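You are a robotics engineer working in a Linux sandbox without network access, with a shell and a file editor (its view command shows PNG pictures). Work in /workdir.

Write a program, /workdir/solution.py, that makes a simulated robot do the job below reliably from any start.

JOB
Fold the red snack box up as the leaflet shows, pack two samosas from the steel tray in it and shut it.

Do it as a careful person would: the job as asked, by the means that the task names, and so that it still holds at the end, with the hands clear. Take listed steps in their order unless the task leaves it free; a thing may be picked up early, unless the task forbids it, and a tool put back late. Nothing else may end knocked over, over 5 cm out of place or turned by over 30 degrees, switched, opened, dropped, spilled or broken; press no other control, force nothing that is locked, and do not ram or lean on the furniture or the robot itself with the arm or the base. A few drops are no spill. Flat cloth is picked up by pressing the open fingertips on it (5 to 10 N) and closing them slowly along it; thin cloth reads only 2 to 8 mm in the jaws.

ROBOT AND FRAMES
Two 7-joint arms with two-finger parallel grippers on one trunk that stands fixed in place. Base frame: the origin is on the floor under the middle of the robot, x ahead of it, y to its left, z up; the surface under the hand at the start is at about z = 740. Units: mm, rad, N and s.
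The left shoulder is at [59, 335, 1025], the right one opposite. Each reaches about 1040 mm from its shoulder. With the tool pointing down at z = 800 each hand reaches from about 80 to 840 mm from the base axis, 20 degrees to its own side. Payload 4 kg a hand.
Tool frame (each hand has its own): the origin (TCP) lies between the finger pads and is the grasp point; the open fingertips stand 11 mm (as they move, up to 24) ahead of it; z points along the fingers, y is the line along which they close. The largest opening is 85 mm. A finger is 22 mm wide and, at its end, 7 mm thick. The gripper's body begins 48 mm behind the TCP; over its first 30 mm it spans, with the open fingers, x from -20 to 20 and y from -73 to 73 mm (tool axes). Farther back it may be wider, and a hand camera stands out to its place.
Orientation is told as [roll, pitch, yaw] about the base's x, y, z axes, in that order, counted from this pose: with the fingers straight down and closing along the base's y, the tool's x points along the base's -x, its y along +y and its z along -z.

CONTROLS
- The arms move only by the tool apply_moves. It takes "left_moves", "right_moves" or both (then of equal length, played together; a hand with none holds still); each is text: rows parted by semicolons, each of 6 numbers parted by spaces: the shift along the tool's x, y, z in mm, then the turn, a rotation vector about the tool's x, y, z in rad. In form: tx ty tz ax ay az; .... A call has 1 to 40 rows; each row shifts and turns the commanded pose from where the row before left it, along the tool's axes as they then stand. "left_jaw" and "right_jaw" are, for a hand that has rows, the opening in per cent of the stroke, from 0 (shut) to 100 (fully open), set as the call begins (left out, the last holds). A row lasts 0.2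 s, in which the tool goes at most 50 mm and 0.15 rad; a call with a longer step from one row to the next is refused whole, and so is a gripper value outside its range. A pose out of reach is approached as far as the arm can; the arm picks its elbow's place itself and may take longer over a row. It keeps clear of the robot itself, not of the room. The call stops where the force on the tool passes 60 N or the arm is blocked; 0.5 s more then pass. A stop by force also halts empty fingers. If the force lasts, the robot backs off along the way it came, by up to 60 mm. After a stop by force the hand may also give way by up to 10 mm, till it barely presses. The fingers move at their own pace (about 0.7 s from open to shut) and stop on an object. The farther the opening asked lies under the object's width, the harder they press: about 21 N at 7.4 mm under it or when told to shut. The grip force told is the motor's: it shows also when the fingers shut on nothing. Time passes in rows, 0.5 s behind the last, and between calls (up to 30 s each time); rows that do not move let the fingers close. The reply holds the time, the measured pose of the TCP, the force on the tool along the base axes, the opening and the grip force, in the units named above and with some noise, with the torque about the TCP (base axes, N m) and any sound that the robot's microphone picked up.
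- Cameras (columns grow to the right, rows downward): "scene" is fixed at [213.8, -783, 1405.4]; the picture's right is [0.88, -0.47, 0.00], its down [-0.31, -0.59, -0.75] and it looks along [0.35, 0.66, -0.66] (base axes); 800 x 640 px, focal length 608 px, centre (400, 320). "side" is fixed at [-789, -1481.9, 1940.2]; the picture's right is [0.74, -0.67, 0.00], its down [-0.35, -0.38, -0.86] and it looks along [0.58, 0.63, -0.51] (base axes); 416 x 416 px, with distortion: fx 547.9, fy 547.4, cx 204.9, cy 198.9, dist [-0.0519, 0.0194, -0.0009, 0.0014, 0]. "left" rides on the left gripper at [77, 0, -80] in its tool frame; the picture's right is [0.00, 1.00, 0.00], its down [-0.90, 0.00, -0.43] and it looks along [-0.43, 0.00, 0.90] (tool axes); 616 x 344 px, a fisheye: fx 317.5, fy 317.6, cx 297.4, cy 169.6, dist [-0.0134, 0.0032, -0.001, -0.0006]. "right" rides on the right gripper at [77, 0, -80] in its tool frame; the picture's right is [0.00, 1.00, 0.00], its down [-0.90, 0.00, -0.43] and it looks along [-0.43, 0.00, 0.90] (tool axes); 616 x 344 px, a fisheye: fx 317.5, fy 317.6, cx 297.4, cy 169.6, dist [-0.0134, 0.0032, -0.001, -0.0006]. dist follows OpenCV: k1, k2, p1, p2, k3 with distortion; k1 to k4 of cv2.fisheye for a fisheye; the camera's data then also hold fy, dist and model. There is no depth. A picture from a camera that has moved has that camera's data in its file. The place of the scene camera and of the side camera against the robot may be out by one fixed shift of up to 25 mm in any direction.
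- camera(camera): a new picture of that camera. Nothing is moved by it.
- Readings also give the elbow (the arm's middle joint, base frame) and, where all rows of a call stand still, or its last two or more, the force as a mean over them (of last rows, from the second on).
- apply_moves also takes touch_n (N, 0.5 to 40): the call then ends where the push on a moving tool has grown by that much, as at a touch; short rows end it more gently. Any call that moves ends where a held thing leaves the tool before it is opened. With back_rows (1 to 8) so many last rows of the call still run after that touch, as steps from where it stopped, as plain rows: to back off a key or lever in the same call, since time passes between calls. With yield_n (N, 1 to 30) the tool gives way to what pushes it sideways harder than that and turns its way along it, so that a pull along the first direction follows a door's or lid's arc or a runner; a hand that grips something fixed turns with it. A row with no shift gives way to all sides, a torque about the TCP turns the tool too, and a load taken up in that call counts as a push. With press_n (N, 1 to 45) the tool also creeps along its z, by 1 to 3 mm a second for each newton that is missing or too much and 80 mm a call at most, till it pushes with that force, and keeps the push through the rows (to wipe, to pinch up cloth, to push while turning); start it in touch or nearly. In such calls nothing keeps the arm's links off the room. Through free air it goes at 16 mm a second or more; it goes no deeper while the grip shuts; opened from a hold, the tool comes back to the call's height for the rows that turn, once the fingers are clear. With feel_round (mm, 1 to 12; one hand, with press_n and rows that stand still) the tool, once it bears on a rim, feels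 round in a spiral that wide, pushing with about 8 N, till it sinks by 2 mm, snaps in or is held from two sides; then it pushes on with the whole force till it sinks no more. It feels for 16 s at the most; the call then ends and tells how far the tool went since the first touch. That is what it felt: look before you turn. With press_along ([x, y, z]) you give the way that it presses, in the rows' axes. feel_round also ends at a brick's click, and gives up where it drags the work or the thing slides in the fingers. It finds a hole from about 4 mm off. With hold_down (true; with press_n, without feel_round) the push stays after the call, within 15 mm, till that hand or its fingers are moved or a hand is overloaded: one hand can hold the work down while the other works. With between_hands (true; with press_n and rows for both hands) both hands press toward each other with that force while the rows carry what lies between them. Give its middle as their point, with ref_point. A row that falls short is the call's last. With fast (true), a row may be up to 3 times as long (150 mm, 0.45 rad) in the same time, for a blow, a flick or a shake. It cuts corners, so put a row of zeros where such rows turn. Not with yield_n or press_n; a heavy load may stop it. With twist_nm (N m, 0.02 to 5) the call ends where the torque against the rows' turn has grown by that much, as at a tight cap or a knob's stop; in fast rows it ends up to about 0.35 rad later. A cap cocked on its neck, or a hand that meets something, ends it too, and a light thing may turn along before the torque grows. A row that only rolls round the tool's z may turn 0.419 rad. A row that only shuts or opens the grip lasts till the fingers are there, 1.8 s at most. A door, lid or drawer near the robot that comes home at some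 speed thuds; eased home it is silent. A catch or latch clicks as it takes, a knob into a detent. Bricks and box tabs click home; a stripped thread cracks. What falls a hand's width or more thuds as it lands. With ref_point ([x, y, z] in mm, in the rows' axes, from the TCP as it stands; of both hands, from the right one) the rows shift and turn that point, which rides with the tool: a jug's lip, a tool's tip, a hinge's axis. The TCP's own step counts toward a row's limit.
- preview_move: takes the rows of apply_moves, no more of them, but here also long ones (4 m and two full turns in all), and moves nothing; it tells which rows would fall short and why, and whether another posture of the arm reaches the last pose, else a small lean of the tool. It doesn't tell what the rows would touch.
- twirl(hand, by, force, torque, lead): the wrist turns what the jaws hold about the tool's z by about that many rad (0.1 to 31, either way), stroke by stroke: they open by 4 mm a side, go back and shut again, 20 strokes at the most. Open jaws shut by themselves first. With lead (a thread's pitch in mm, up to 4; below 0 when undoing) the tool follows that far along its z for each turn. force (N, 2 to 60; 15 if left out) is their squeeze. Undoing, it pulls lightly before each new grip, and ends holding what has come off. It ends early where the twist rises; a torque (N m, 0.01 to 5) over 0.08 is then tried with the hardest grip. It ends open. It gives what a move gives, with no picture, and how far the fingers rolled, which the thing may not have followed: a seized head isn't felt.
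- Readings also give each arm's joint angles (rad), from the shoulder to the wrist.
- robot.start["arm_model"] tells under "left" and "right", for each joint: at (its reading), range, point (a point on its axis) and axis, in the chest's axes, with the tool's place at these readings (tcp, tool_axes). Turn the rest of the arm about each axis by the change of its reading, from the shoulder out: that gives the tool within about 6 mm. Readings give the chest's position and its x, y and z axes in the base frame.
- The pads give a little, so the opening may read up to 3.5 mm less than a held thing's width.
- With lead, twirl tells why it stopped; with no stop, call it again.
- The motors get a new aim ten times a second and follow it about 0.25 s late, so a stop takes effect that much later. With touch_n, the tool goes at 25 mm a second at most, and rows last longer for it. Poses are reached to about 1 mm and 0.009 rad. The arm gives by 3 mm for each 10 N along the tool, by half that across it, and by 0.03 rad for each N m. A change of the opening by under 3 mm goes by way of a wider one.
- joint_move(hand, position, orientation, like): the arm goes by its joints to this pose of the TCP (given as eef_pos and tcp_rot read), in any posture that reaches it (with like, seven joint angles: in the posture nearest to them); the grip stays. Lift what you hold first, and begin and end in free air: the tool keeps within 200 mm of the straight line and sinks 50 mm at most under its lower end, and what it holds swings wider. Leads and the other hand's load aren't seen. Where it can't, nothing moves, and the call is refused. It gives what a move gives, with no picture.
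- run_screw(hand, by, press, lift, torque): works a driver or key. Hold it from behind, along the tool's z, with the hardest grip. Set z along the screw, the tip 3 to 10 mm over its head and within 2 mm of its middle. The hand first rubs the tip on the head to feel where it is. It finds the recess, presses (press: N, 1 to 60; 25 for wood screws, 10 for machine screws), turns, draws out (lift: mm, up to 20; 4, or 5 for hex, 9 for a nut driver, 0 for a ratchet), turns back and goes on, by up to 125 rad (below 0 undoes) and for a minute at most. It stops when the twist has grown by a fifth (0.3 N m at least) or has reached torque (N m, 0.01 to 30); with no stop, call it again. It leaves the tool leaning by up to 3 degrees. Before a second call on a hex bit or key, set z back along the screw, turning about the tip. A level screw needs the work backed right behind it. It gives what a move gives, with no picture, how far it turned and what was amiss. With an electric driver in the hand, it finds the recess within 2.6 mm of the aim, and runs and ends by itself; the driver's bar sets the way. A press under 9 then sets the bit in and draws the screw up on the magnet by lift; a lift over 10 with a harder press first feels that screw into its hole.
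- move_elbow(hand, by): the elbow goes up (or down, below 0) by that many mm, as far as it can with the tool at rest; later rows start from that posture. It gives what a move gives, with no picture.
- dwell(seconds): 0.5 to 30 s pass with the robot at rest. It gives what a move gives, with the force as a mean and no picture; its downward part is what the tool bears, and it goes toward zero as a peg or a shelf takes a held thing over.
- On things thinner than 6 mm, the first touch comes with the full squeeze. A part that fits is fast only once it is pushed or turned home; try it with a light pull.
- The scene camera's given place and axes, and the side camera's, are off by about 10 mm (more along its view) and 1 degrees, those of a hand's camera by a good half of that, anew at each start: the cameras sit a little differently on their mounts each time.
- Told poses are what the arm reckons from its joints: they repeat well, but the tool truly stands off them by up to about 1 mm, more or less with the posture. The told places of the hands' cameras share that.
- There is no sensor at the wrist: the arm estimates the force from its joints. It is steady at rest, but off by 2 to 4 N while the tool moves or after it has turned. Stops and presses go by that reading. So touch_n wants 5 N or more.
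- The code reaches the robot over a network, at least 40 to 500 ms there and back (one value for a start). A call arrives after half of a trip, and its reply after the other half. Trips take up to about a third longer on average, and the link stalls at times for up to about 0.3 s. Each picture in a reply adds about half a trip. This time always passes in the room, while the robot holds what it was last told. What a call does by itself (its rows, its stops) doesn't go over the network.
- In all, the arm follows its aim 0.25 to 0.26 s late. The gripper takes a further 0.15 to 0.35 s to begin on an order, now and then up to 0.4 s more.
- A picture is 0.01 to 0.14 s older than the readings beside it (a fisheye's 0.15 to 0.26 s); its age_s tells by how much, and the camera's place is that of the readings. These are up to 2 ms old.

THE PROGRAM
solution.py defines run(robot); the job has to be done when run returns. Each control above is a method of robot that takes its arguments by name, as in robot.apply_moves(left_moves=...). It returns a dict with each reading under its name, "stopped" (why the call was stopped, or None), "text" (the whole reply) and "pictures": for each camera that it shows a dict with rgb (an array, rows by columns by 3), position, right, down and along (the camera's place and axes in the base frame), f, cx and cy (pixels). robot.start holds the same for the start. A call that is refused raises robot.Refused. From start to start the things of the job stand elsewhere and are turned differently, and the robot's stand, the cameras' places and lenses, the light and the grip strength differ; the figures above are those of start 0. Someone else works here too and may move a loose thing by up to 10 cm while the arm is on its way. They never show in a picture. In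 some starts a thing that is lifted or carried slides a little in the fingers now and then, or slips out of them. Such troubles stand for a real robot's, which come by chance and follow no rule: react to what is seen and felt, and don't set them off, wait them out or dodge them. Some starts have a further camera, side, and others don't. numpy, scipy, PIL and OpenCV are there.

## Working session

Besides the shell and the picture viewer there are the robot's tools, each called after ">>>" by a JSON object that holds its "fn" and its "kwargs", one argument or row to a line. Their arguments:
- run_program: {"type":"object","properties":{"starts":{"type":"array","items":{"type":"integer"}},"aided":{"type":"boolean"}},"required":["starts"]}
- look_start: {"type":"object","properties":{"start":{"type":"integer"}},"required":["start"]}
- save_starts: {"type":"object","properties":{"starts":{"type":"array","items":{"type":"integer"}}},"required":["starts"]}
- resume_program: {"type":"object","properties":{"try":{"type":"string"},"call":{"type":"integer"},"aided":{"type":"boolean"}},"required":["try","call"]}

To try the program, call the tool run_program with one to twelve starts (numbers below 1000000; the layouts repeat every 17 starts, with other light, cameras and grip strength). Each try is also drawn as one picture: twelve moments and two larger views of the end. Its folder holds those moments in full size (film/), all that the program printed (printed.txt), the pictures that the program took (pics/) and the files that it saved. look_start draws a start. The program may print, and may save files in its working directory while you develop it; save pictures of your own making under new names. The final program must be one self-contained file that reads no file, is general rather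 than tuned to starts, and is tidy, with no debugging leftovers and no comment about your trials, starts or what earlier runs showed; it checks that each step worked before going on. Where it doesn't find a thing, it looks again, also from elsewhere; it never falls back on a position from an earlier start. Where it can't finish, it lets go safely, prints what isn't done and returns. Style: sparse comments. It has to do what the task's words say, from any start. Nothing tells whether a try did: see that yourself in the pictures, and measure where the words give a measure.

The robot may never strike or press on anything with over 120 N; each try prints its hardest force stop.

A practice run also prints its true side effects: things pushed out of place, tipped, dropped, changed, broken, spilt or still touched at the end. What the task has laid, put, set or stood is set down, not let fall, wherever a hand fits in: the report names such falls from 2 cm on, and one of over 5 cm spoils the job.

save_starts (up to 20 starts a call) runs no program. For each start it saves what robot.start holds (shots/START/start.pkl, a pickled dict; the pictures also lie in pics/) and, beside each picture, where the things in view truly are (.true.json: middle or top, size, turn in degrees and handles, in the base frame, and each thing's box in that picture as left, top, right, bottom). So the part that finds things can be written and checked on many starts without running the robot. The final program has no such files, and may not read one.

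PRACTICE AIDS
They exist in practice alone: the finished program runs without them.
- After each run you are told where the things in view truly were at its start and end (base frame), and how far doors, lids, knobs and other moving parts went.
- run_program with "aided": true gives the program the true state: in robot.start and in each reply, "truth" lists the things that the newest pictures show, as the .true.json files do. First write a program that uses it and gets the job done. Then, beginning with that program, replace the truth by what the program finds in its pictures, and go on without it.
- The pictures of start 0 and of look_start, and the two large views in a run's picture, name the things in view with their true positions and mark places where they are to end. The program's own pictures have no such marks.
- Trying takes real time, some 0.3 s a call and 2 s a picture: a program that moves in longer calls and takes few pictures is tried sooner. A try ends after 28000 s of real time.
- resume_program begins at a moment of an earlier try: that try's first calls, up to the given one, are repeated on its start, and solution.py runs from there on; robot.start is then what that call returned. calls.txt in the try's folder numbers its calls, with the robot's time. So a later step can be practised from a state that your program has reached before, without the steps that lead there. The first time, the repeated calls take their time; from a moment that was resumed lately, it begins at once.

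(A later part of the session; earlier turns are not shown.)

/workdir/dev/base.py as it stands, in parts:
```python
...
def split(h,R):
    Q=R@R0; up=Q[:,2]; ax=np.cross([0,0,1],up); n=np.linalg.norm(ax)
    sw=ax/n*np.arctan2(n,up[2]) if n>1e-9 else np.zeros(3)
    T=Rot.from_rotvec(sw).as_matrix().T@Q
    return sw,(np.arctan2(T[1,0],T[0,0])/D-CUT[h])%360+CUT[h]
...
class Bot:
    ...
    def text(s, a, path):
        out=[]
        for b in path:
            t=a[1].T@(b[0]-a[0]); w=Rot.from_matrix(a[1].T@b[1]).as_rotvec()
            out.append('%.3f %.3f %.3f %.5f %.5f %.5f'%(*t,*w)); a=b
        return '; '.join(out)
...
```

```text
truly, parts that move: red snack box left back ear turns from 90 (shut) to 0 (open) degrees: 0 at the start, -9.4 to 152.6 on the way, 89.4 at the end; red snack box left lid wing turns from 90 (shut) to 0 (open) degrees: 0 at the start, 0 to 159.9 on the way, 93.8 at the end; red snack box back wall turns from 90 (shut) to 0 (open) degrees: -0 at the start, -2.2 to 90.7 on the way, 87.5 at the end; red snack box lid turns from 90 (shut) to 0 (open) degrees: 0 at the start, -1.1 to 93.2 on the way, 93.2 at the end; red snack box left side turns from 90 (shut) to 0 (open) degrees: 0 at the start, 0 to 139.1 on the way, 89.4 at the end; red snack box lid flap turns from 90 (shut) to 0 (open) degrees: 0 at the start, -5.6 to 92.7 on the way, 86.3 at the end; red snack box inner wall turns from 90 (shut) to 0 (open) degrees: 0 at the start, 0 to 123.3 on the way, 89.4 at the end; red snack box right back ear turns from 90 (shut) to 0 (open) degrees: 0 at the start, -13.1 to 163.9 on the way, 89.4 at the end
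The box is folded, holds two samosas and is shut.

start 1016: the program ran to its end; ended at 931 s after 457 calls; force stops 0; side effects: none; picture: runs/075_start1016/film.png
truly, at the start (base frame, mm): red snack box middle [329.0, -44.0, 741.0], turned -178.0 degrees; samosa middle [449.0, 274.0, 753.0], turned 26.0 degrees; red snack box inside top [330.0, -45.0, 743.0], turned -178.0 degrees; samosa middle [429.0, 355.0, 753.0], turned -174.0 degrees; red snack box left side middle [451.0, -39.0, 741.0], turned to 0.0 degrees (shut 90.0, open 0.0); steel tray middle [440.0, 316.0, 745.0], turned 14.0 degrees; red snack box front wall middle [325.0, 72.0, 741.0], turned to -0.0 degrees (shut 90.0, open 0.0); red snack box left front ear middle [446.0, 78.0, 741.0], turned to -0.0 degrees (shut 90.0, open 0.0); red snack box wall top middle [324.0, 100.0, 741.0], turned to -0.0 degrees (shut 90.0, open 0.0); red snack box back wall middle [334.0, -160.0, 741.0], turned to -0.0 degrees (shut 90.0, open 0.0); red snack box left back ear middle [455.0, -155.0, 741.0], turned to 0.0 degrees (shut 90.0, open 0.0); red snack box inner wall middle [323.0, 128.0, 741.0], turned to 0.0 degrees (shut 90.0, open 0.0); red snack box right side middle [208.0, -48.0, 741.0], turned to 0.0 degrees (shut 90.0, open 0.0); red snack box right front ear middle [204.0, 69.0, 741.0], turned to -0.0 degrees (shut 90.0, open 0.0); red snack box right back ear middle [213.0, -164.0, 741.0], turned to 0.0 degrees (shut 90.0, open 0.0); red baby t-shirt middle [673.0, 417.0, 760.0], its own corners (two of the hem, then the upper outer ends) [[629.0, 438.0, 741.0], [661.0, 435.0, 742.0], [611.0, 448.0, 743.0], [704.0, 363.0, 741.0]], the middle of its top edge [680.0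, 486.0, 742.0], 28% lying open
truly, at the end (base frame, mm): red snack box middle [422.0, -44.0, 741.0], turned -178.0 degrees; samosa middle [462.0, -48.0, 752.0], turned -178.0 degrees; red snack box inside top [422.0, -45.0, 743.0], turned -178.0 degrees; red snack box wall top middle [420.0, 45.0, 791.0], turned to 87.3 degrees (shut 90.0, open 0.0); red snack box right front ear middle [352.0, 43.0, 766.0], turned to 89.6 degrees (shut 90.0, open 0.0); red snack box front wall middle [419.0, 48.0, 766.0], turned to 89.4 degrees (shut 90.0, open 0.0); red snack box lid flap middle [420.0, 37.0, 768.0], turned to 86.4 degrees (shut 90.0, open 0.0); red snack box inner wall middle [420.0, 41.0, 767.0], turned to 91.9 degrees (shut 90.0, open 0.0); red snack box back wall middle [425.0, -136.0, 766.0], turned to 87.5 degrees (shut 90.0, open 0.0); red snack box right back ear middle [356.0, -134.0, 766.0], turned to 89.4 degrees (shut 90.0, open 0.0); red snack box lid middle [423.0, -51.0, 789.0], turned to 93.3 degrees (shut 90.0, open 0.0); red snack box left front ear middle [487.0, 47.0, 766.0], turned to 89.6 degrees (shut 90.0, open 0.0); red snack box right lid wing middle [332.0, -51.0, 770.0], turned to 93.5 degrees (shut 90.0, open 0.0); red snack box right side middle [326.0, -47.0, 766.0], turned to 89.8 degrees (shut 90.0, open 0.0); red snack box left back ear middle [495.0, -130.0, 766.0], turned to 89.5 degrees (shut 90.0, open 0.0); red snack box left lid wing middle [513.0, -45.0, 770.0], turned to 93.8 degrees (shut 90.0, open 0.0)
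truly, parts that move: red snack box left side turns from 90 (shut) to 0 (open) degrees: 0 at the start, 0 to 138.3 on the way, 89.4 at the end; red snack box front wall turns from 90 (shut) to 0 (open) degrees: -0 at the start, -0.1 to 91.9 on the way, 89.4 at the end; red snack box left front ear turns from 90 (shut) to 0 (open) degrees: -0 at the start, -7.9 to 136.9 on the way, 89.6 at the end; red snack box wall top turns from 90 (shut) to 0 (open) degrees: -0 at the start, -0 to 91.3 on the way, 87.3 at the end; red snack box back wall turns from 90 (shut) to 0 (open) degrees: -0 at the start, -2.2 to 90.5 on the way, 87.5 at the end; red snack box left back ear turns from 90 (shut) to 0 (open) degrees: 0 at the start, -7.8 to 154.3 on the way, 89.5 at the end; red snack box inner wall turns from 90 (shut) to 0 (open) degrees: 0 at the start, 0 to 121.2 on the way, 91.9 at the end; red snack box right side turns from 90 (shut) to 0 (open) degrees: 0 at the start, -0.1 to 140.5 on the way, 89.8 at the end
The box is folded, holds two samosas and is shut.

start 1017: the program ran to its end; ended at 911 s after 452 calls; force stops 1, the hardest at 60 N; side effects: none; picture: runs/075_start1017/film.png
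truly, at the start (base frame, mm): red snack box middle [411.0, -46.0, 741.0], turned -178.0 degrees; samosa middle [455.0, 287.0, 753.0], turned -8.0 degrees; red snack box inside top [411.0, -48.0, 743.0], turned -178.0 degrees; samosa middle [484.0, 365.0, 753.0], turned 152.0 degrees; steel tray middle [471.0, 327.0, 745.0], turned -20.0 degrees; red baby t-shirt middle [723.0, 417.0, 760.0], its own corners (two of the hem, then the upper outer ends) [[679.0, 438.0, 741.0], [711.0, 435.0, 742.0], [661.0, 448.0, 743.0], [754.0, 363.0, 741.0]], the middle of its top edge [730.0, 486.0, 742.0], 28% lying open; red snack box right side middle [290.0, -50.0, 741.0], turned to 0.0 degrees (shut 90.0, open 0.0); red snack box front wall middle [408.0, 70.0, 741.0], turned to -0.0 degrees (shut 90.0, open 0.0); red snack box wall top middle [407.0, 98.0, 741.0], turned to -0.0 degrees (shut 90.0, open 0.0); red snack box right front ear middle [287.0, 68.0, 741.0], turned to -0.0 degrees (shut 90.0, open 0.0); red snack box back wall middle [415.0, -162.0, 741.0], turned to -0.0 degrees (shut 90.0, open 0.0); red snack box inner wall middle [406.0, 126.0, 741.0], turned to 0.0 degrees (shut 90.0, open 0.0); red snack box left side middle [533.0, -42.0, 741.0], turned to 0.0 degrees (shut 90.0, open 0.0); red snack box right back ear middle [294.0, -165.0, 741.0], turned to 0.0 degrees (shut 90.0, open 0.0); red snack box left front ear middle [528.0, 76.0, 741.0], turned to -0.0 degrees (shut 90.0, open 0.0); red snack box left back ear middle [536.0, -157.0, 741.0], turned to 0.0 degrees (shut 90.0, open 0.0)
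truly, at the end (base frame, mm): red snack box middle [430.0, -51.0, 741.0], turned -175.0 degrees; samosa middle [475.0, -41.0, 752.0], turned -55.0 degrees; red snack box inside top [430.0, -53.0, 743.0], turned -175.0 degrees; samosa middle [386.0, -71.0, 752.0], turned 126.0 degrees; red snack box wall top middle [422.0, 37.0, 791.0], turned to 87.5 degrees (shut 90.0, open 0.0); red snack box right front ear middle [355.0, 31.0, 766.0], turned to 89.6 degrees (shut 90.0, open 0.0); red snack box front wall middle [422.0, 40.0, 766.0], turned to 89.4 degrees (shut 90.0, open 0.0); red snack box inner wall middle [422.0, 33.0, 767.0], turned to 91.6 degrees (shut 90.0, open 0.0); red snack box lid flap middle [423.0, 29.0, 767.0], turned to 86.0 degrees (shut 90.0, open 0.0); red snack box back wall middle [438.0, -144.0, 766.0], turned to 87.5 degrees (shut 90.0, open 0.0); red snack box right back ear middle [369.0, -145.0, 766.0], turned to 89.4 degrees (shut 90.0, open 0.0); red snack box lid middle [431.0, -58.0, 789.0], turned to 93.7 degrees (shut 90.0, open 0.0); red snack box left front ear middle [489.0, 43.0, 766.0], turned to 89.6 degrees (shut 90.0, open 0.0); red snack box right lid wing middle [340.0, -64.0, 769.0], turned to 94.1 degrees (shut 90.0, open 0.0); red snack box right side middle [334.0, -60.0, 766.0], turned to 90.0 degrees (shut 90.0, open 0.0); red snack box left back ear middle [507.0, -133.0, 766.0], turned to 89.5 degrees (shut 90.0, open 0.0)
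truly, parts that move: red snack box right side turns from 90 (shut) to 0 (open) degrees: 0 at the start, 0 to 142.8 on the way, 90 at the end; red snack box front wall turns from 90 (shut) to 0 (open) degrees: -0 at the start, -0.1 to 91.9 on the way, 89.4 at the end; red snack box wall top turns from 90 (shut) to 0 (open) degrees: -0 at the start, -0 to 91.5 on the way, 87.5 at the end; red snack box right front ear turns from 90 (shut) to 0 (open) degrees: -0 at the start, -18.4 to 137.8 on the way, 89.6 at the end; red snack box back wall turns from 90 (shut) to 0 (open) degrees: -0 at the start, -2.2 to 90.5 on the way, 87.5 at the end; red snack box inner wall turns from 90 (shut) to 0 (open) degrees: 0 at the start, 0 to 121.7 on the way, 91.6 at the end; red snack box left side turns from 90 (shut) to 0 (open) degrees: 0 at the start, 0 to 137.7 on the way, 89.4 at the end; red snack box right back ear turns from 90 (shut) to 0 (open) degrees: 0 at the start, -18.4 to 159.8 on the way, 89.4 at the end
The box is folded, holds two samosas and is shut.

start 1018: the program ran to its end; ended at 1022 s after 426 calls; force stops 0; side effects: none; picture: runs/075_start1018/film.png
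truly, at the start (base frame, mm): red snack box middle [436.0, -215.0, 741.0], turned 169.0 degrees; samosa middle [322.0, 201.0, 753.0], turned -152.0 degrees; red snack box inside top [436.0, -217.0, 743.0], turned 169.0 degrees; samosa middle [370.0, 133.0, 753.0], turned 48.0 degrees; steel tray middle [347.0, 169.0, 745.0], turned 36.0 degrees; red snack box inner wall middle [468.0, -47.0, 741.0], turned to 0.0 degrees (shut 90.0, open 0.0); red snack box back wall middle [415.0, -330.0, 741.0], turned to -0.0 degrees (shut 90.0, open 0.0); red snack box wall top middle [463.0, -74.0, 741.0], turned to -0.0 degrees (shut 90.0, open 0.0); red snack box left back ear middle [534.0, -351.0, 741.0], turned to 0.0 degrees (shut 90.0, open 0.0); red snack box left side middle [555.0, -238.0, 741.0], turned to 0.0 degrees (shut 90.0, open 0.0); red snack box front wall middle [458.0, -101.0, 741.0], turned to -0.0 degrees (shut 90.0, open 0.0); red snack box right front ear middle [339.0, -77.0, 741.0], turned to -0.0 degrees (shut 90.0, open 0.0); red snack box lid middle [394.0, -439.0, 741.0], turned to 0.0 degrees (shut 90.0, open 0.0); red snack box right back ear middle [296.0, -307.0, 741.0], turned to 0.0 degrees (shut 90.0, open 0.0); red snack box left lid wing middle [503.0, -462.0, 741.0], turned to 0.0 degrees (shut 90.0, open 0.0); red snack box right side middle [317.0, -193.0, 741.0], turned to 0.0 degrees (shut 90.0, open 0.0)
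truly, at the end (base frame, mm): red snack box middle [448.0, -217.0, 741.0], turned 172.0 degrees; samosa middle [480.0, -216.0, 752.0], turned 53.0 degrees; red snack box inside top [448.0, -218.0, 743.0], turned 172.0 degrees; samosa middle [412.0, -218.0, 752.0], turned 173.0 degrees; red snack box wall top middle [460.0, -129.0, 791.0], turned to 89.5 degrees (shut 90.0, open 0.0); red snack box front wall middle [460.0, -126.0, 766.0], turned to 89.4 degrees (shut 90.0, open 0.0); red snack box lid flap middle [458.0, -137.0, 768.0], turned to 86.5 degrees (shut 90.0, open 0.0); red snack box inner wall middle [459.0, -133.0, 766.0], turned to 89.6 degrees (shut 90.0, open 0.0); red snack box back wall middle [435.0, -309.0, 766.0], turned to 87.5 degrees (shut 90.0, open 0.0); red snack box right back ear middle [367.0, -295.0, 766.0], turned to 89.4 degrees (shut 90.0, open 0.0); red snack box lid middle [447.0, -224.0, 789.0], turned to 93.2 degrees (shut 90.0, open 0.0); red snack box left front ear middle [526.0, -138.0, 766.0], turned to 89.6 degrees (shut 90.0, open 0.0); red snack box right lid wing middle [357.0, -209.0, 770.0], turned to 91.7 degrees (shut 90.0, open 0.0); red snack box right side middle [352.0, -204.0, 766.0], turned to 89.3 degrees (shut 90.0, open 0.0); red snack box left back ear middle [505.0, -314.0, 766.0], turned to 89.4 degrees (shut 90.0, open 0.0); red snack box left lid wing middle [538.0, -233.0, 770.0], turned to 91.8 degrees (shut 90.0, open 0.0)
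truly, parts that move: red snack box inner wall turns from 90 (shut) to 0 (open) degrees: 0 at the start, 0 to 122.8 on the way, 89.6 at the end; red snack box back wall turns from 90 (shut) to 0 (open) degrees: -0 at the start, -2.1 to 90.5 on the way, 87.5 at the end; red snack box wall top turns from 90 (shut) to 0 (open) degrees: -0 at the start, -0 to 94.7 on the way, 89.5 at the end; red snack box left back ear turns from 90 (shut) to 0 (open) degrees: 0 at the start, -8.2 to 152.9 on the way, 89.4 at the end; red snack box left side turns from 90 (shut) to 0 (open) degrees: 0 at the start, 0 to 138.5 on the way, 89.3 at the end; red snack box front wall turns from 90 (shut) to 0 (open) degrees: -0 at the start, -0.1 to 91.8 on the way, 89.4 at the end; red snack box right front ear turns from 90 (shut) to 0 (open) degrees: -0 at the start, -14.4 to 135.8 on the way, 89.6 at the end; red snack box lid turns from 90 (shut) to 0 (open) degrees: 0 at the start, -1 to 93.2 on the way, 93.2 at the end
The box is folded, holds two samosas and is shut.

start 1019: the program ran to its end; ended at 932 s after 439 calls; force stops 0; side effects: none; picture: runs/075_start1019/film.png
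truly, at the start (base frame, mm): red snack box middle [426.0, -112.0, 741.0], turned -164.0 degrees; samosa middle [417.0, 172.0, 753.0], turned 30.0 degrees; red snack box inside top [426.0, -114.0, 743.0], turned -164.0 degrees; samosa middle [393.0, 251.0, 753.0], turned -170.0 degrees; red snack box back wall middle [457.0, -224.0, 741.0], turned to -0.0 degrees (shut 90.0, open 0.0); red snack box left back ear middle [574.0, -190.0, 741.0], turned to 0.0 degrees (shut 90.0, open 0.0); red snack box lid middle [488.0, -331.0, 741.0], turned to 0.0 degrees (shut 90.0, open 0.0); red snack box left side middle [542.0, -79.0, 741.0], turned to 0.0 degrees (shut 90.0, open 0.0); red snack box left lid wing middle [595.0, -303.0, 741.0], turned to 0.0 degrees (shut 90.0, open 0.0); steel tray middle [406.0, 213.0, 745.0], turned 18.0 degrees; leaflet middle [734.0, -87.0, 873.0], turned -90.0 degrees; red snack box right back ear middle [341.0, -256.0, 741.0], turned to 0.0 degrees (shut 90.0, open 0.0); red snack box right lid wing middle [382.0, -364.0, 741.0], turned to 0.0 degrees (shut 90.0, open 0.0); red snack box right side middle [309.0, -145.0, 741.0], turned to 0.0 degrees (shut 90.0, open 0.0); red baby t-shirt middle [673.0, 317.0, 760.0], its own corners (two of the hem, then the upper outer ends) [[629.0, 338.0, 741.0], [661.0, 334.0, 742.0], [611.0, 347.0, 743.0], [704.0, 263.0, 741.0]], the middle of its top edge [681.0, 386.0, 742.0], 28% lying open; red snack box lid flap middle [517.0, -433.0, 741.0], turned to 0.0 degrees (shut 90.0, open 0.0)
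truly, at the end (base frame, mm): red snack box middle [435.0, -113.0, 741.0], turned -176.0 degrees; samosa middle [463.0, -107.0, 752.0], turned 64.0 degrees; red snack box inside top [435.0, -115.0, 743.0], turned -176.0 degrees; samosa middle [395.0, -124.0, 752.0], turned -176.0 degrees; red snack box wall top middle [429.0, -25.0, 791.0], turned to 89.6 degrees (shut 90.0, open 0.0); red snack box right front ear middle [362.0, -30.0, 766.0], turned to 89.6 degrees (shut 90.0, open 0.0); red snack box front wall middle [429.0, -22.0, 766.0], turned to 89.4 degrees (shut 90.0, open 0.0); red snack box inner wall middle [429.0, -29.0, 766.0], turned to 89.6 degrees (shut 90.0, open 0.0); red snack box lid flap middle [430.0, -33.0, 767.0], turned to 86.1 degrees (shut 90.0, open 0.0); red snack box lid middle [436.0, -120.0, 789.0], turned to 93.6 degrees (shut 90.0, open 0.0); red snack box back wall middle [441.0, -206.0, 766.0], turned to 87.5 degrees (shut 90.0, open 0.0); red snack box right back ear middle [372.0, -206.0, 766.0], turned to 89.5 degrees (shut 90.0, open 0.0); red snack box left front ear middle [497.0, -20.0, 766.0], turned to 89.6 degrees (shut 90.0, open 0.0); red snack box right lid wing middle [347.0, -123.0, 770.0], turned to 100.9 degrees (shut 90.0, open 0.0); red snack box right side middle [339.0, -120.0, 766.0], turned to 89.4 degrees (shut 90.0, open 0.0); red snack box left back ear middle [510.0, -197.0, 766.0], turned to 89.5 degrees (shut 90.0, open 0.0)
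truly, parts that move: red snack box back wall turns from 90 (shut) to 0 (open) degrees: -0 at the start, -2.2 to 90.5 on the way, 87.5 at the end; red snack box left back ear turns from 90 (shut) to 0 (open) degrees: 0 at the start, -8 to 153.3 on the way, 89.5 at the end; red snack box lid turns from 90 (shut) to 0 (open) degrees: 0 at the start, -1.1 to 93.6 on the way, 93.6 at the end; red snack box left side turns from 90 (shut) to 0 (open) degrees: 0 at the start, 0 to 138.4 on the way, 89.4 at the end; red snack box left lid wing turns from 90 (shut) to 0 (open) degrees: 0 at the start, 0 to 167.5 on the way, 97.1 at the end; red snack box right back ear turns from 90 (shut) to 0 (open) degrees: 0 at the start, -13.4 to 161.9 on the way, 89.5 at the end; red snack box right lid wing turns from 90 (shut) to 0 (open) degrees: 0 at the start, 0 to 172 on the way, 100.9 at the end; red snack box right side turns from 90 (shut) to 0 (open) degrees: 0 at the start, -0.1 to 141 on the way, 89.4 at the end
The box is folded, holds two samosas and is shut.

start 1021: the program ran to its end; ended at 872 s after 441 calls; force stops 0; side effects: none; picture: runs/075_start1021/film.png
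truly, at the start (base frame, mm): red snack box middle [423.0, -137.0, 741.0], turned -145.0 degrees; samosa middle [388.0, 223.0, 753.0], turned -77.0 degrees; red snack box inside top [424.0, -139.0, 743.0], turned -145.0 degrees; samosa middle [471.0, 224.0, 753.0], turned 83.0 degrees; red snack box back wall middle [489.0, -233.0, 741.0], turned to -0.0 degrees (shut 90.0, open 0.0); red snack box left back ear middle [589.0, -164.0, 741.0], turned to 0.0 degrees (shut 90.0, open 0.0); red snack box lid middle [552.0, -324.0, 741.0], turned to 0.0 degrees (shut 90.0, open 0.0); red snack box left side middle [523.0, -69.0, 741.0], turned to 0.0 degrees (shut 90.0, open 0.0); steel tray middle [430.0, 222.0, 745.0], turned -89.0 degrees; red snack box right back ear middle [390.0, -301.0, 741.0], turned to 0.0 degrees (shut 90.0, open 0.0); red snack box left lid wing middle [646.0, -264.0, 741.0], turned to 0.0 degrees (shut 90.0, open 0.0); leaflet middle [731.0, -51.0, 873.0], turned -75.0 degrees; red snack box left front ear middle [456.0, 28.0, 741.0], turned to -0.0 degrees (shut 90.0, open 0.0); red snack box right side middle [324.0, -206.0, 741.0], turned to 0.0 degrees (shut 90.0, open 0.0); red snack box right lid wing middle [463.0, -390.0, 741.0], turned to 0.0 degrees (shut 90.0, open 0.0); red snack box front wall middle [357.0, -42.0, 741.0], turned to -0.0 degrees (shut 90.0, open 0.0)
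truly, at the end (base frame, mm): red snack box middle [437.0, -149.0, 741.0], turned -179.0 degrees; samosa middle [468.0, -143.0, 752.0], turned 61.0 degrees; red snack box inside top [437.0, -150.0, 743.0], turned -179.0 degrees; samosa middle [403.0, -143.0, 752.0], turned -59.0 degrees; red snack box wall top middle [435.0, -60.0, 791.0], turned to 90.3 degrees (shut 90.0, open 0.0); red snack box right front ear middle [368.0, -61.0, 766.0], turned to 89.6 degrees (shut 90.0, open 0.0); red snack box front wall middle [435.0, -57.0, 766.0], turned to 89.4 degrees (shut 90.0, open 0.0); red snack box inner wall middle [436.0, -64.0, 766.0], turned to 88.9 degrees (shut 90.0, open 0.0); red snack box lid flap middle [436.0, -68.0, 767.0], turned to 86.2 degrees (shut 90.0, open 0.0); red snack box back wall middle [439.0, -241.0, 766.0], turned to 87.5 degrees (shut 90.0, open 0.0); red snack box right back ear middle [370.0, -238.0, 766.0], turned to 89.4 degrees (shut 90.0, open 0.0); red snack box lid middle [437.0, -156.0, 789.0], turned to 93.5 degrees (shut 90.0, open 0.0); red snack box left front ear middle [503.0, -59.0, 766.0], turned to 89.6 degrees (shut 90.0, open 0.0); red snack box right lid wing middle [346.0, -154.0, 770.0], turned to 91.6 degrees (shut 90.0, open 0.0); red snack box right side middle [341.0, -150.0, 766.0], turned to 90.1 degrees (shut 90.0, open 0.0); red snack box left back ear middle [508.0, -236.0, 766.0], turned to 89.4 degrees (shut 90.0, open 0.0)
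truly, parts that move: red snack box back wall turns from 90 (shut) to 0 (open) degrees: -0 at the start, -2.2 to 90.5 on the way, 87.5 at the end; red snack box left back ear turns from 90 (shut) to 0 (open) degrees: 0 at the start, -10.6 to 153 on the way, 89.4 at the end; red snack box lid turns from 90 (shut) to 0 (open) degrees: 0 at the start, -1.1 to 93.5 on the way, 93.5 at the end; red snack box left side turns from 90 (shut) to 0 (open) degrees: 0 at the start, 0 to 139.6 on the way, 89.4 at the end; red snack box right back ear turns from 90 (shut) to 0 (open) degrees: 0 at the start, -11.9 to 157.4 on the way, 89.4 at the end; red snack box left lid wing turns from 90 (shut) to 0 (open) degrees: 0 at the start, 0 to 162.4 on the way, 93.6 at the end; red snack box left front ear turns from 90 (shut) to 0 (open) degrees: -0 at the start, -10.6 to 137.4 on the way, 89.6 at the end; red snack box right side turns from 90 (shut) to 0 (open) degrees: 0 at the start, 0 to 140.3 on the way, 90.1 at the end
The box is folded, holds two samosas and is shut.

start 1025: the program ran to its end; ended at 910 s after 440 calls; force stops 0; side effects: none; picture: runs/075_start1025/film.png
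truly, at the start (base frame, mm): red snack box middle [408.0, -256.0, 741.0], turned 165.0 degrees; samosa middle [335.0, 89.0, 753.0], turned -44.0 degrees; red snack box inside top [407.0, -258.0, 743.0], turned 165.0 degrees; samosa middle [385.0, 155.0, 753.0], turned 156.0 degrees; red snack box left back ear middle [496.0, -399.0, 741.0], turned to 0.0 degrees (shut 90.0, open 0.0); red snack box left side middle [525.0, -287.0, 741.0], turned to 0.0 degrees (shut 90.0, open 0.0); red snack box back wall middle [378.0, -369.0, 741.0], turned to -0.0 degrees (shut 90.0, open 0.0); red snack box left lid wing middle [457.0, -508.0, 741.0], turned to 0.0 degrees (shut 90.0, open 0.0); red baby t-shirt middle [673.0, 217.0, 760.0], its own corners (two of the hem, then the upper outer ends) [[629.0, 238.0, 741.0], [661.0, 234.0, 742.0], [611.0, 247.0, 743.0], [704.0, 163.0, 741.0]], the middle of its top edge [681.0, 286.0, 742.0], 28% lying open; steel tray middle [358.0, 122.0, 745.0], turned 144.0 degrees; red snack box lid middle [350.0, -476.0, 741.0], turned to 0.0 degrees (shut 90.0, open 0.0); red snack box left front ear middle [555.0, -173.0, 741.0], turned to -0.0 degrees (shut 90.0, open 0.0); red snack box inner wall middle [451.0, -90.0, 741.0], turned to 0.0 degrees (shut 90.0, open 0.0); red snack box wall top middle [444.0, -117.0, 741.0], turned to -0.0 degrees (shut 90.0, open 0.0); red snack box front wall middle [437.0, -144.0, 741.0], turned to -0.0 degrees (shut 90.0, open 0.0); red snack box right back ear middle [262.0, -338.0, 741.0], turned to 0.0 degrees (shut 90.0, open 0.0)
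truly, at the end (base frame, mm): red snack box middle [457.0, -212.0, 741.0], turned 177.0 degrees; samosa middle [488.0, -230.0, 752.0], turned 117.0 degrees; red snack box inside top [457.0, -214.0, 743.0], turned 177.0 degrees; samosa middle [425.0, -203.0, 752.0], turned -62.0 degrees; red snack box wall top middle [461.0, -124.0, 791.0], turned to 89.6 degrees (shut 90.0, open 0.0); red snack box right front ear middle [395.0, -121.0, 765.0], turned to 89.6 degrees (shut 90.0, open 0.0); red snack box front wall middle [461.0, -121.0, 766.0], turned to 89.4 degrees (shut 90.0, open 0.0); red snack box inner wall middle [461.0, -128.0, 766.0], turned to 89.6 degrees (shut 90.0, open 0.0); red snack box lid flap middle [461.0, -132.0, 766.0], turned to 85.9 degrees (shut 90.0, open 0.0); red snack box lid middle [456.0, -219.0, 788.0], turned to 93.8 degrees (shut 90.0, open 0.0); red snack box back wall middle [452.0, -305.0, 766.0], turned to 87.5 degrees (shut 90.0, open 0.0); red snack box right back ear middle [384.0, -297.0, 765.0], turned to 89.5 degrees (shut 90.0, open 0.0); red snack box left front ear middle [529.0, -127.0, 766.0], turned to 89.6 degrees (shut 90.0, open 0.0); red snack box right lid wing middle [366.0, -212.0, 769.0], turned to 95.1 degrees (shut 90.0, open 0.0); red snack box right side middle [361.0, -208.0, 766.0], turned to 91.5 degrees (shut 90.0, open 0.0); red snack box left back ear middle [522.0, -304.0, 766.0], turned to 89.5 degrees (shut 90.0, open 0.0)
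truly, parts that move: red snack box left back ear turns from 90 (shut) to 0 (open) degrees: 0 at the start, -9.4 to 153.9 on the way, 89.5 at the end; red snack box left side turns from 90 (shut) to 0 (open) degrees: 0 at the start, 0 to 139.1 on the way, 89.5 at the end; red snack box back wall turns from 90 (shut) to 0 (open) degrees: -0 at the start, -2.2 to 90.6 on the way, 87.5 at the end; red snack box left lid wing turns from 90 (shut) to 0 (open) degrees: 0 at the start, 0 to 161.1 on the way, 90.5 at the end; red snack box lid turns from 90 (shut) to 0 (open) degrees: 0 at the start, -1.1 to 93.8 on the way, 93.8 at the end; red snack box left front ear turns from 90 (shut) to 0 (open) degrees: -0 at the start, -9.4 to 136.2 on the way, 89.6 at the end; red snack box inner wall turns from 90 (shut) to 0 (open) degrees: 0 at the start, 0 to 122.6 on the way, 89.6 at the end; red snack box wall top turns from 90 (shut) to 0 (open) degrees: -0 at the start, -0 to 94.7 on the way, 89.6 at the end
The box is folded, holds two samosas and is shut.

start 1026: the program ran to its end; ended at 954 s after 443 calls; force stops 0; side effects: none; picture: runs/075_start1026/film.png
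truly, at the start (base frame, mm): red snack box middle [481.0, -151.0, 741.0], turned 161.0 degrees; samosa middle [358.0, 136.0, 753.0], turned -32.0 degrees; red snack box inside top [480.0, -152.0, 743.0], turned 161.0 degrees; samosa middle [416.0, 195.0, 753.0], turned 128.0 degrees; red snack box left back ear middle [558.0, -300.0, 741.0], turned to 0.0 degrees (shut 90.0, open 0.0); red snack box left side middle [596.0, -190.0, 741.0], turned to 0.0 degrees (shut 90.0, open 0.0); red snack box back wall middle [443.0, -261.0, 741.0], turned to -0.0 degrees (shut 90.0, open 0.0); leaflet middle [757.0, -224.0, 873.0], turned -101.0 degrees; red snack box left lid wing middle [511.0, -405.0, 741.0], turned to 0.0 degrees (shut 90.0, open 0.0); red snack box lid middle [407.0, -366.0, 741.0], turned to 0.0 degrees (shut 90.0, open 0.0); steel tray middle [388.0, 165.0, 745.0], turned -44.0 degrees; red snack box inner wall middle [537.0, 11.0, 741.0], turned to -0.0 degrees (shut 90.0, open 0.0); red snack box left front ear middle [633.0, -79.0, 741.0], turned to -0.0 degrees (shut 90.0, open 0.0); red snack box wall top middle [528.0, -14.0, 741.0], turned to -0.0 degrees (shut 90.0, open 0.0); red snack box front wall middle [519.0, -41.0, 741.0], turned to -0.0 degrees (shut 90.0, open 0.0); red snack box right back ear middle [329.0, -221.0, 741.0], turned to 0.0 degrees (shut 90.0, open 0.0)
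truly, at the end (base frame, mm): red snack box middle [476.0, -150.0, 741.0], turned 171.0 degrees; red snack box inside top [476.0, -151.0, 743.0], turned 171.0 degrees; red snack box wall top middle [490.0, -62.0, 791.0], turned to 89.6 degrees (shut 90.0, open 0.0); red snack box right front ear middle [424.0, -51.0, 766.0], turned to 89.6 degrees (shut 90.0, open 0.0); red snack box front wall middle [491.0, -59.0, 766.0], turned to 89.4 degrees (shut 90.0, open 0.0); red snack box inner wall middle [490.0, -66.0, 766.0], turned to 89.6 degrees (shut 90.0, open 0.0); red snack box lid flap middle [489.0, -70.0, 767.0], turned to 86.0 degrees (shut 90.0, open 0.0); red snack box right back ear middle [393.0, -226.0, 766.0], turned to 89.4 degrees (shut 90.0, open 0.0); red snack box back wall middle [461.0, -241.0, 766.0], turned to 87.5 degrees (shut 90.0, open 0.0); red snack box lid middle [475.0, -157.0, 789.0], turned to 93.7 degrees (shut 90.0, open 0.0); red snack box left front ear middle [557.0, -73.0, 766.0], turned to 89.6 degrees (shut 90.0, open 0.0); red snack box right lid wing middle [385.0, -139.0, 769.0], turned to 91.5 degrees (shut 90.0, open 0.0); red snack box right side middle [381.0, -134.0, 766.0], turned to 89.4 degrees (shut 90.0, open 0.0); red snack box left back ear middle [530.0, -248.0, 766.0], turned to 89.4 degrees (shut 90.0, open 0.0); red snack box left lid wing middle [566.0, -168.0, 769.0], turned to 90.3 degrees (shut 90.0, open 0.0); red snack box left side middle [572.0, -165.0, 766.0], turned to 89.4 degrees (shut 90.0, open 0.0)
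truly, parts that move: red snack box left back ear turns from 90 (shut) to 0 (open) degrees: 0 at the start, -8.8 to 151.5 on the way, 89.4 at the end; red snack box left side turns from 90 (shut) to 0 (open) degrees: 0 at the start, 0 to 138.8 on the way, 89.4 at the end; red snack box back wall turns from 90 (shut) to 0 (open) degrees: -0 at the start, -2.1 to 90.7 on the way, 87.5 at the end; red snack box left lid wing turns from 90 (shut) to 0 (open) degrees: 0 at the start, 0 to 155.2 on the way, 90.3 at the end; red snack box lid turns from 90 (shut) to 0 (open) degrees: 0 at the start, -1 to 93.7 on the way, 93.7 at the end; red snack box inner wall turns from 90 (shut) to 0 (open) degrees: -0 at the start, -0 to 121.7 on the way, 89.6 at the end; red snack box left front ear turns from 90 (shut) to 0 (open) degrees: -0 at the start, -8.8 to 136.2 on the way, 89.6 at the end; red snack box wall top turns from 90 (shut) to 0 (open) degrees: -0 at the start, -0 to 93.4 on the way, 89.6 at the end
The box is folded, holds two samosas and is shut.

start 1028: the program ran to its end; ended at 846 s after 439 calls; force stops 0; side effects: none; picture: runs/075_start1028/film.png
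truly, at the start (base frame, mm): red snack box middle [480.0, -325.0, 741.0], turned 168.0 degrees; samosa middle [480.0, 34.0, 753.0], turned -41.0 degrees; red snack box inside top [480.0, -327.0, 743.0], turned 168.0 degrees; samosa middle [526.0, 104.0, 753.0], turned 159.0 degrees; steel tray middle [501.0, 69.0, 745.0], turned 147.0 degrees; red snack box right front ear middle [387.0, -184.0, 741.0], turned to -0.0 degrees (shut 90.0, open 0.0); red snack box inner wall middle [517.0, -157.0, 741.0], turned to -0.0 degrees (shut 90.0, open 0.0); red snack box wall top middle [511.0, -184.0, 741.0], turned to -0.0 degrees (shut 90.0, open 0.0); red snack box back wall middle [456.0, -439.0, 741.0], turned to -0.0 degrees (shut 90.0, open 0.0); red snack box front wall middle [505.0, -211.0, 741.0], turned to -0.0 degrees (shut 90.0, open 0.0); red snack box right back ear middle [338.0, -412.0, 741.0], turned to 0.0 degrees (shut 90.0, open 0.0); red snack box right side middle [362.0, -299.0, 741.0], turned to 0.0 degrees (shut 90.0, open 0.0); red snack box left back ear middle [574.0, -464.0, 741.0], turned to 0.0 degrees (shut 90.0, open 0.0); red snack box lid middle [432.0, -547.0, 741.0], turned to 0.0 degrees (shut 90.0, open 0.0); red snack box left side middle [599.0, -351.0, 741.0], turned to 0.0 degrees (shut 90.0, open 0.0); red snack box right lid wing middle [323.0, -527.0, 741.0], turned to 0.0 degrees (shut 90.0, open 0.0)
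truly, at the end (base frame, mm): red snack box middle [469.0, -225.0, 741.0], turned 175.0 degrees; samosa middle [500.0, -245.0, 752.0], turned 116.0 degrees; red snack box inside top [469.0, -227.0, 743.0], turned 175.0 degrees; samosa middle [440.0, -216.0, 752.0], turned -65.0 degrees; red snack box wall top middle [477.0, -137.0, 791.0], turned to 89.5 degrees (shut 90.0, open 0.0); red snack box right front ear middle [410.0, -131.0, 766.0], turned to 89.6 degrees (shut 90.0, open 0.0); red snack box front wall middle [478.0, -133.0, 766.0], turned to 89.4 degrees (shut 90.0, open 0.0); red snack box lid flap middle [476.0, -145.0, 768.0], turned to 86.4 degrees (shut 90.0, open 0.0); red snack box inner wall middle [477.0, -140.0, 766.0], turned to 89.7 degrees (shut 90.0, open 0.0); red snack box lid middle [468.0, -232.0, 789.0], turned to 93.2 degrees (shut 90.0, open 0.0); red snack box back wall middle [460.0, -317.0, 766.0], turned to 87.5 degrees (shut 90.0, open 0.0); red snack box right back ear middle [392.0, -306.0, 766.0], turned to 89.4 degrees (shut 90.0, open 0.0); red snack box left front ear middle [544.0, -143.0, 766.0], turned to 89.6 degrees (shut 90.0, open 0.0); red snack box right lid wing middle [378.0, -220.0, 770.0], turned to 93.7 degrees (shut 90.0, open 0.0); red snack box right side middle [373.0, -216.0, 766.0], turned to 89.4 degrees (shut 90.0, open 0.0); red snack box left back ear middle [530.0, -319.0, 766.0], turned to 89.4 degrees (shut 90.0, open 0.0)
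truly, parts that move: red snack box right front ear turns from 90 (shut) to 0 (open) degrees: -0 at the start, -12.6 to 135.8 on the way, 89.6 at the end; red snack box inner wall turns from 90 (shut) to 0 (open) degrees: -0 at the start, -0 to 122.1 on the way, 89.7 at the end; red snack box wall top turns from 90 (shut) to 0 (open) degrees: -0 at the start, -0 to 94.6 on the way, 89.5 at the end; red snack box back wall turns from 90 (shut) to 0 (open) degrees: -0 at the start, -2.3 to 90.5 on the way, 87.5 at the end; red snack box front wall turns from 90 (shut) to 0 (open) degrees: -0 at the start, -0.1 to 92.1 on the way, 89.4 at the end; red snack box right back ear turns from 90 (shut) to 0 (open) degrees: 0 at the start, -12.6 to 153.7 on the way, 89.4 at the end; red snack box right side turns from 90 (shut) to 0 (open) degrees: 0 at the start, 0 to 140.6 on the way, 89.4 at the end; red snack box left back ear turns from 90 (shut) to 0 (open) degrees: 0 at the start, -6.7 to 153.7 on the way, 89.4 at the end
The box is folded, holds two samosas and is shut.

start 1029: the program ran to its end; ended at 842 s after 442 calls; force stops 0; side effects: none; picture: runs/075_start1029/film.png
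truly, at the start (base frame, mm): red snack box middle [591.0, -158.0, 741.0], turned -158.0 degrees; samosa middle [465.0, 135.0, 753.0], turned -68.0 degrees; red snack box inside top [592.0, -160.0, 743.0], turned -158.0 degrees; samosa middle [537.0, 176.0, 753.0], turned 132.0 degrees; red snack box right side middle [479.0, -203.0, 741.0], turned to 0.0 degrees (shut 90.0, open 0.0); red snack box right back ear middle [521.0, -310.0, 741.0], turned to 0.0 degrees (shut 90.0, open 0.0); steel tray middle [499.0, 156.0, 745.0], turned 120.0 degrees; red snack box back wall middle [634.0, -266.0, 741.0], turned to -0.0 degrees (shut 90.0, open 0.0); red snack box right front ear middle [435.0, -94.0, 741.0], turned to -0.0 degrees (shut 90.0, open 0.0); red snack box inner wall middle [528.0, 1.0, 741.0], turned to 0.0 degrees (shut 90.0, open 0.0); red snack box front wall middle [548.0, -50.0, 741.0], turned to -0.0 degrees (shut 90.0, open 0.0); red snack box right lid wing middle [573.0, -413.0, 741.0], turned to 0.0 degrees (shut 90.0, open 0.0); red snack box wall top middle [538.0, -24.0, 741.0], turned to -0.0 degrees (shut 90.0, open 0.0); red snack box lid middle [675.0, -370.0, 741.0], turned to 0.0 degrees (shut 90.0, open 0.0); red snack box left front ear middle [661.0, -4.0, 741.0], turned to -0.0 degrees (shut 90.0, open 0.0); red snack box left side middle [704.0, -114.0, 741.0], turned to 0.0 degrees (shut 90.0, open 0.0)
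truly, at the end (base frame, mm): red snack box middle [509.0, -175.0, 741.0], turned -180.0 degrees; samosa middle [542.0, -190.0, 752.0], turned 119.0 degrees; red snack box inside top [509.0, -176.0, 743.0], turned -180.0 degrees; samosa middle [479.0, -169.0, 752.0], turned -61.0 degrees; red snack box wall top middle [508.0, -86.0, 791.0], turned to 88.4 degrees (shut 90.0, open 0.0); red snack box right front ear middle [441.0, -87.0, 766.0], turned to 89.6 degrees (shut 90.0, open 0.0); red snack box front wall middle [508.0, -83.0, 766.0], turned to 89.4 degrees (shut 90.0, open 0.0); red snack box inner wall middle [508.0, -90.0, 767.0], turned to 90.8 degrees (shut 90.0, open 0.0); red snack box lid flap middle [508.0, -94.0, 767.0], turned to 86.2 degrees (shut 90.0, open 0.0); red snack box back wall middle [510.0, -267.0, 766.0], turned to 87.5 degrees (shut 90.0, open 0.0); red snack box lid middle [509.0, -182.0, 789.0], turned to 93.6 degrees (shut 90.0, open 0.0); red snack box right back ear middle [440.0, -263.0, 766.0], turned to 89.4 degrees (shut 90.0, open 0.0); red snack box left front ear middle [576.0, -86.0, 766.0], turned to 89.6 degrees (shut 90.0, open 0.0); red snack box right lid wing middle [420.0, -179.0, 770.0], turned to 99.0 degrees (shut 90.0, open 0.0); red snack box right side middle [412.0, -175.0, 766.0], turned to 89.4 degrees (shut 90.0, open 0.0); red snack box left back ear middle [579.0, -262.0, 766.0], turned to 89.5 degrees (shut 90.0, open 0.0)
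truly, parts that move: red snack box right side turns from 90 (shut) to 0 (open) degrees: 0 at the start, 0 to 140.8 on the way, 89.4 at the end; red snack box right back ear turns from 90 (shut) to 0 (open) degrees: 0 at the start, -12.9 to 154.1 on the way, 89.4 at the end; red snack box back wall turns from 90 (shut) to 0 (open) degrees: -0 at the start, -2.3 to 90.5 on the way, 87.5 at the end; red snack box right front ear turns from 90 (shut) to 0 (open) degrees: -0 at the start, -12.9 to 137.1 on the way, 89.6 at the end; red snack box inner wall turns from 90 (shut) to 0 (open) degrees: 0 at the start, 0 to 122 on the way, 90.8 at the end; red snack box front wall turns from 90 (shut) to 0 (open) degrees: -0 at the start, -0.1 to 91.9 on the way, 89.4 at the end; red snack box right lid wing turns from 90 (shut) to 0 (open) degrees: 0 at the start, 0 to 169.7 on the way, 99 at the end; red snack box wall top turns from 90 (shut) to 0 (open) degrees: -0 at the start, -0 to 92.9 on the way, 88.4 at the end
The box is folded, holds two samosas and is shut.
```

```bash
cd /workdir; cp solution.py /tmp/solution_075.py; ls runs/075_start1017 runs/075_start1017/film; ls runs/075_start1017/pics | tail -20; grep -n -i -E 'stop|force' runs/075_start1017/calls.txt | cut -c1-260 | head -20; head -5 runs/075_start1017/calls.txt | cut -c1-300
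```

```text
runs/075_start1017:
calls.txt
film
film.png
pics
printed.txt
solution.py

runs/075_start1017/film:
00_0s.png
01_35s.png
02_68s.png
03_110s.png
04_161s.png
05_230s.png
06_288s.png
07_409s.png
08_561s.png
09_732s.png
10_814s.png
11_911s.png
470_left.json
470_left.png
471_right.json
471_right.png
474_left.json
474_left.png
475_right.json
475_right.png
483_left.json
483_left.png
484_right.json
484_right.png
497_left.json
497_left.png
498_right.json
498_right.png
503_left.json
503_left.png
504_right.json
504_right.png
1 6.5 s joint_move
2 13.7 s joint_move
3 14.9 s dwell
4 15.1 s camera
5 21.0 s apply_moves
```

View /workdir/runs/075_start1026/film.png

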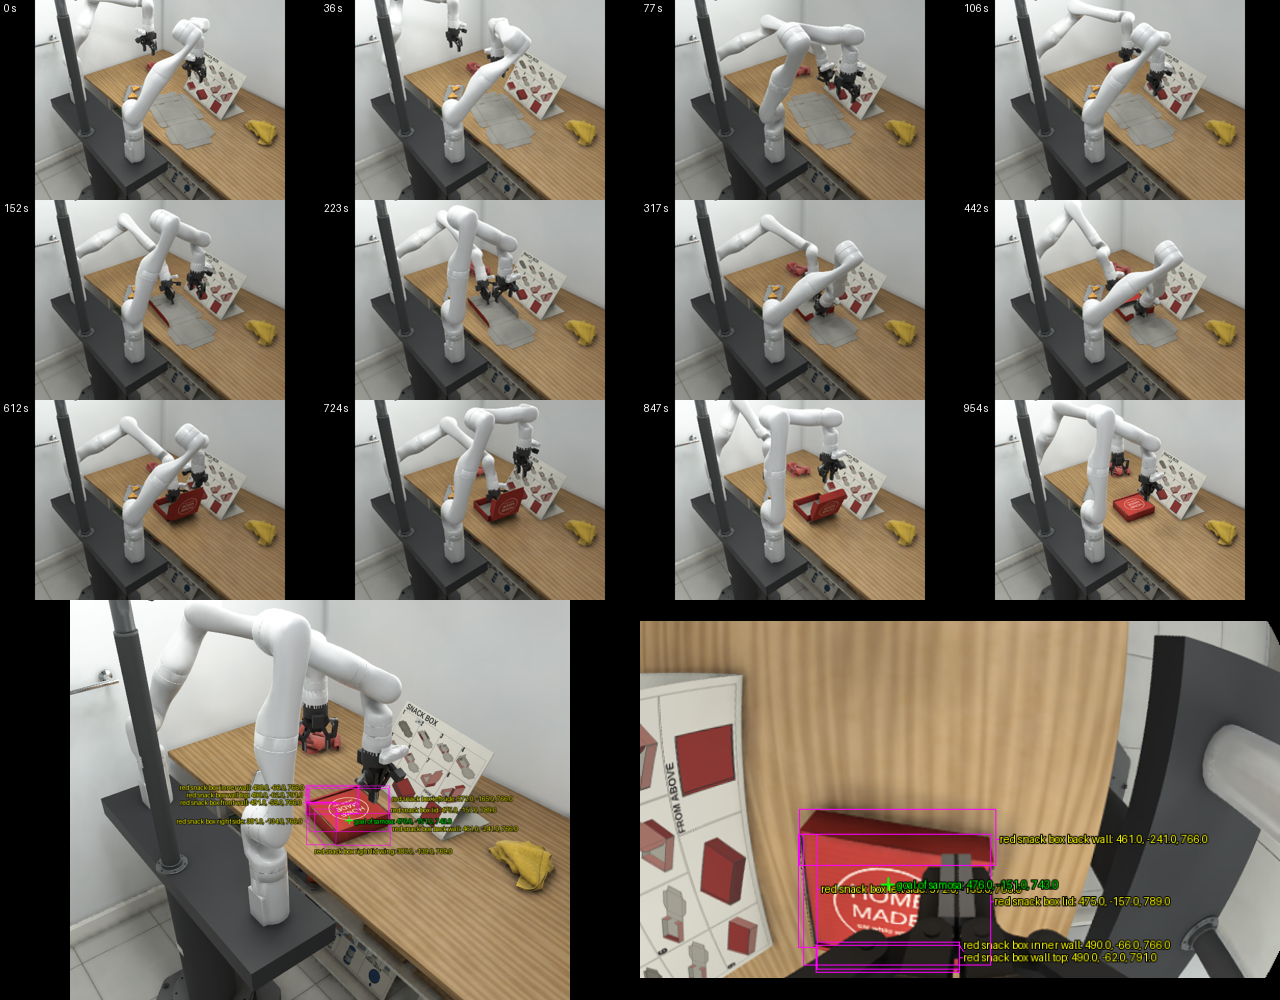

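```bash
cd /workdir; cat > dev/ends.py <<'E'
import sys,glob,re,json,numpy as np
from PIL import Image,ImageDraw
runs=sorted(glob.glob('runs/%s_*'%sys.argv[1])); W,H=308,172
sheet=Image.new('RGB',(4*W,H*((len(runs)+1)//2)))
for i,r in enumerate(runs):
    P=sorted(glob.glob(r+'/pics/*.png'),key=lambda p:int(p.split('/')[-1].split('_')[0]))
    names=[p.split('_')[-1][:-4] for p in P]
    k=max(j for j in range(1,len(P)-1) if names[j]=='left' and names[j+1]=='left')
    for j,p in enumerate((P[k],P[-2])):
        im=Image.open(p).convert('RGB').resize((W,H),Image.LANCZOS); ImageDraw.Draw(im).text((3,3),r.split('start')[1]+' '+p.split('/')[-1],fill=(0,255,255))
        sheet.paste(im,((2*(i%2)+j)*W,(i//2)*H))
sheet.save('pics/ends.png')
E
python3 dev/ends.py 075; cat runs/075_start1017/printed.txt; awk '{print $4}' runs/075_start1017/calls.txt | sort | uniq -c; grep -vE 's (camera|dwell|apply_moves|joint_move)$' runs/075_start1017/calls.txt | head
```

```text
The box is folded, holds two samosas and is shut.
    248 apply_moves
    114 camera
     87 dwell
      3 joint_move
```

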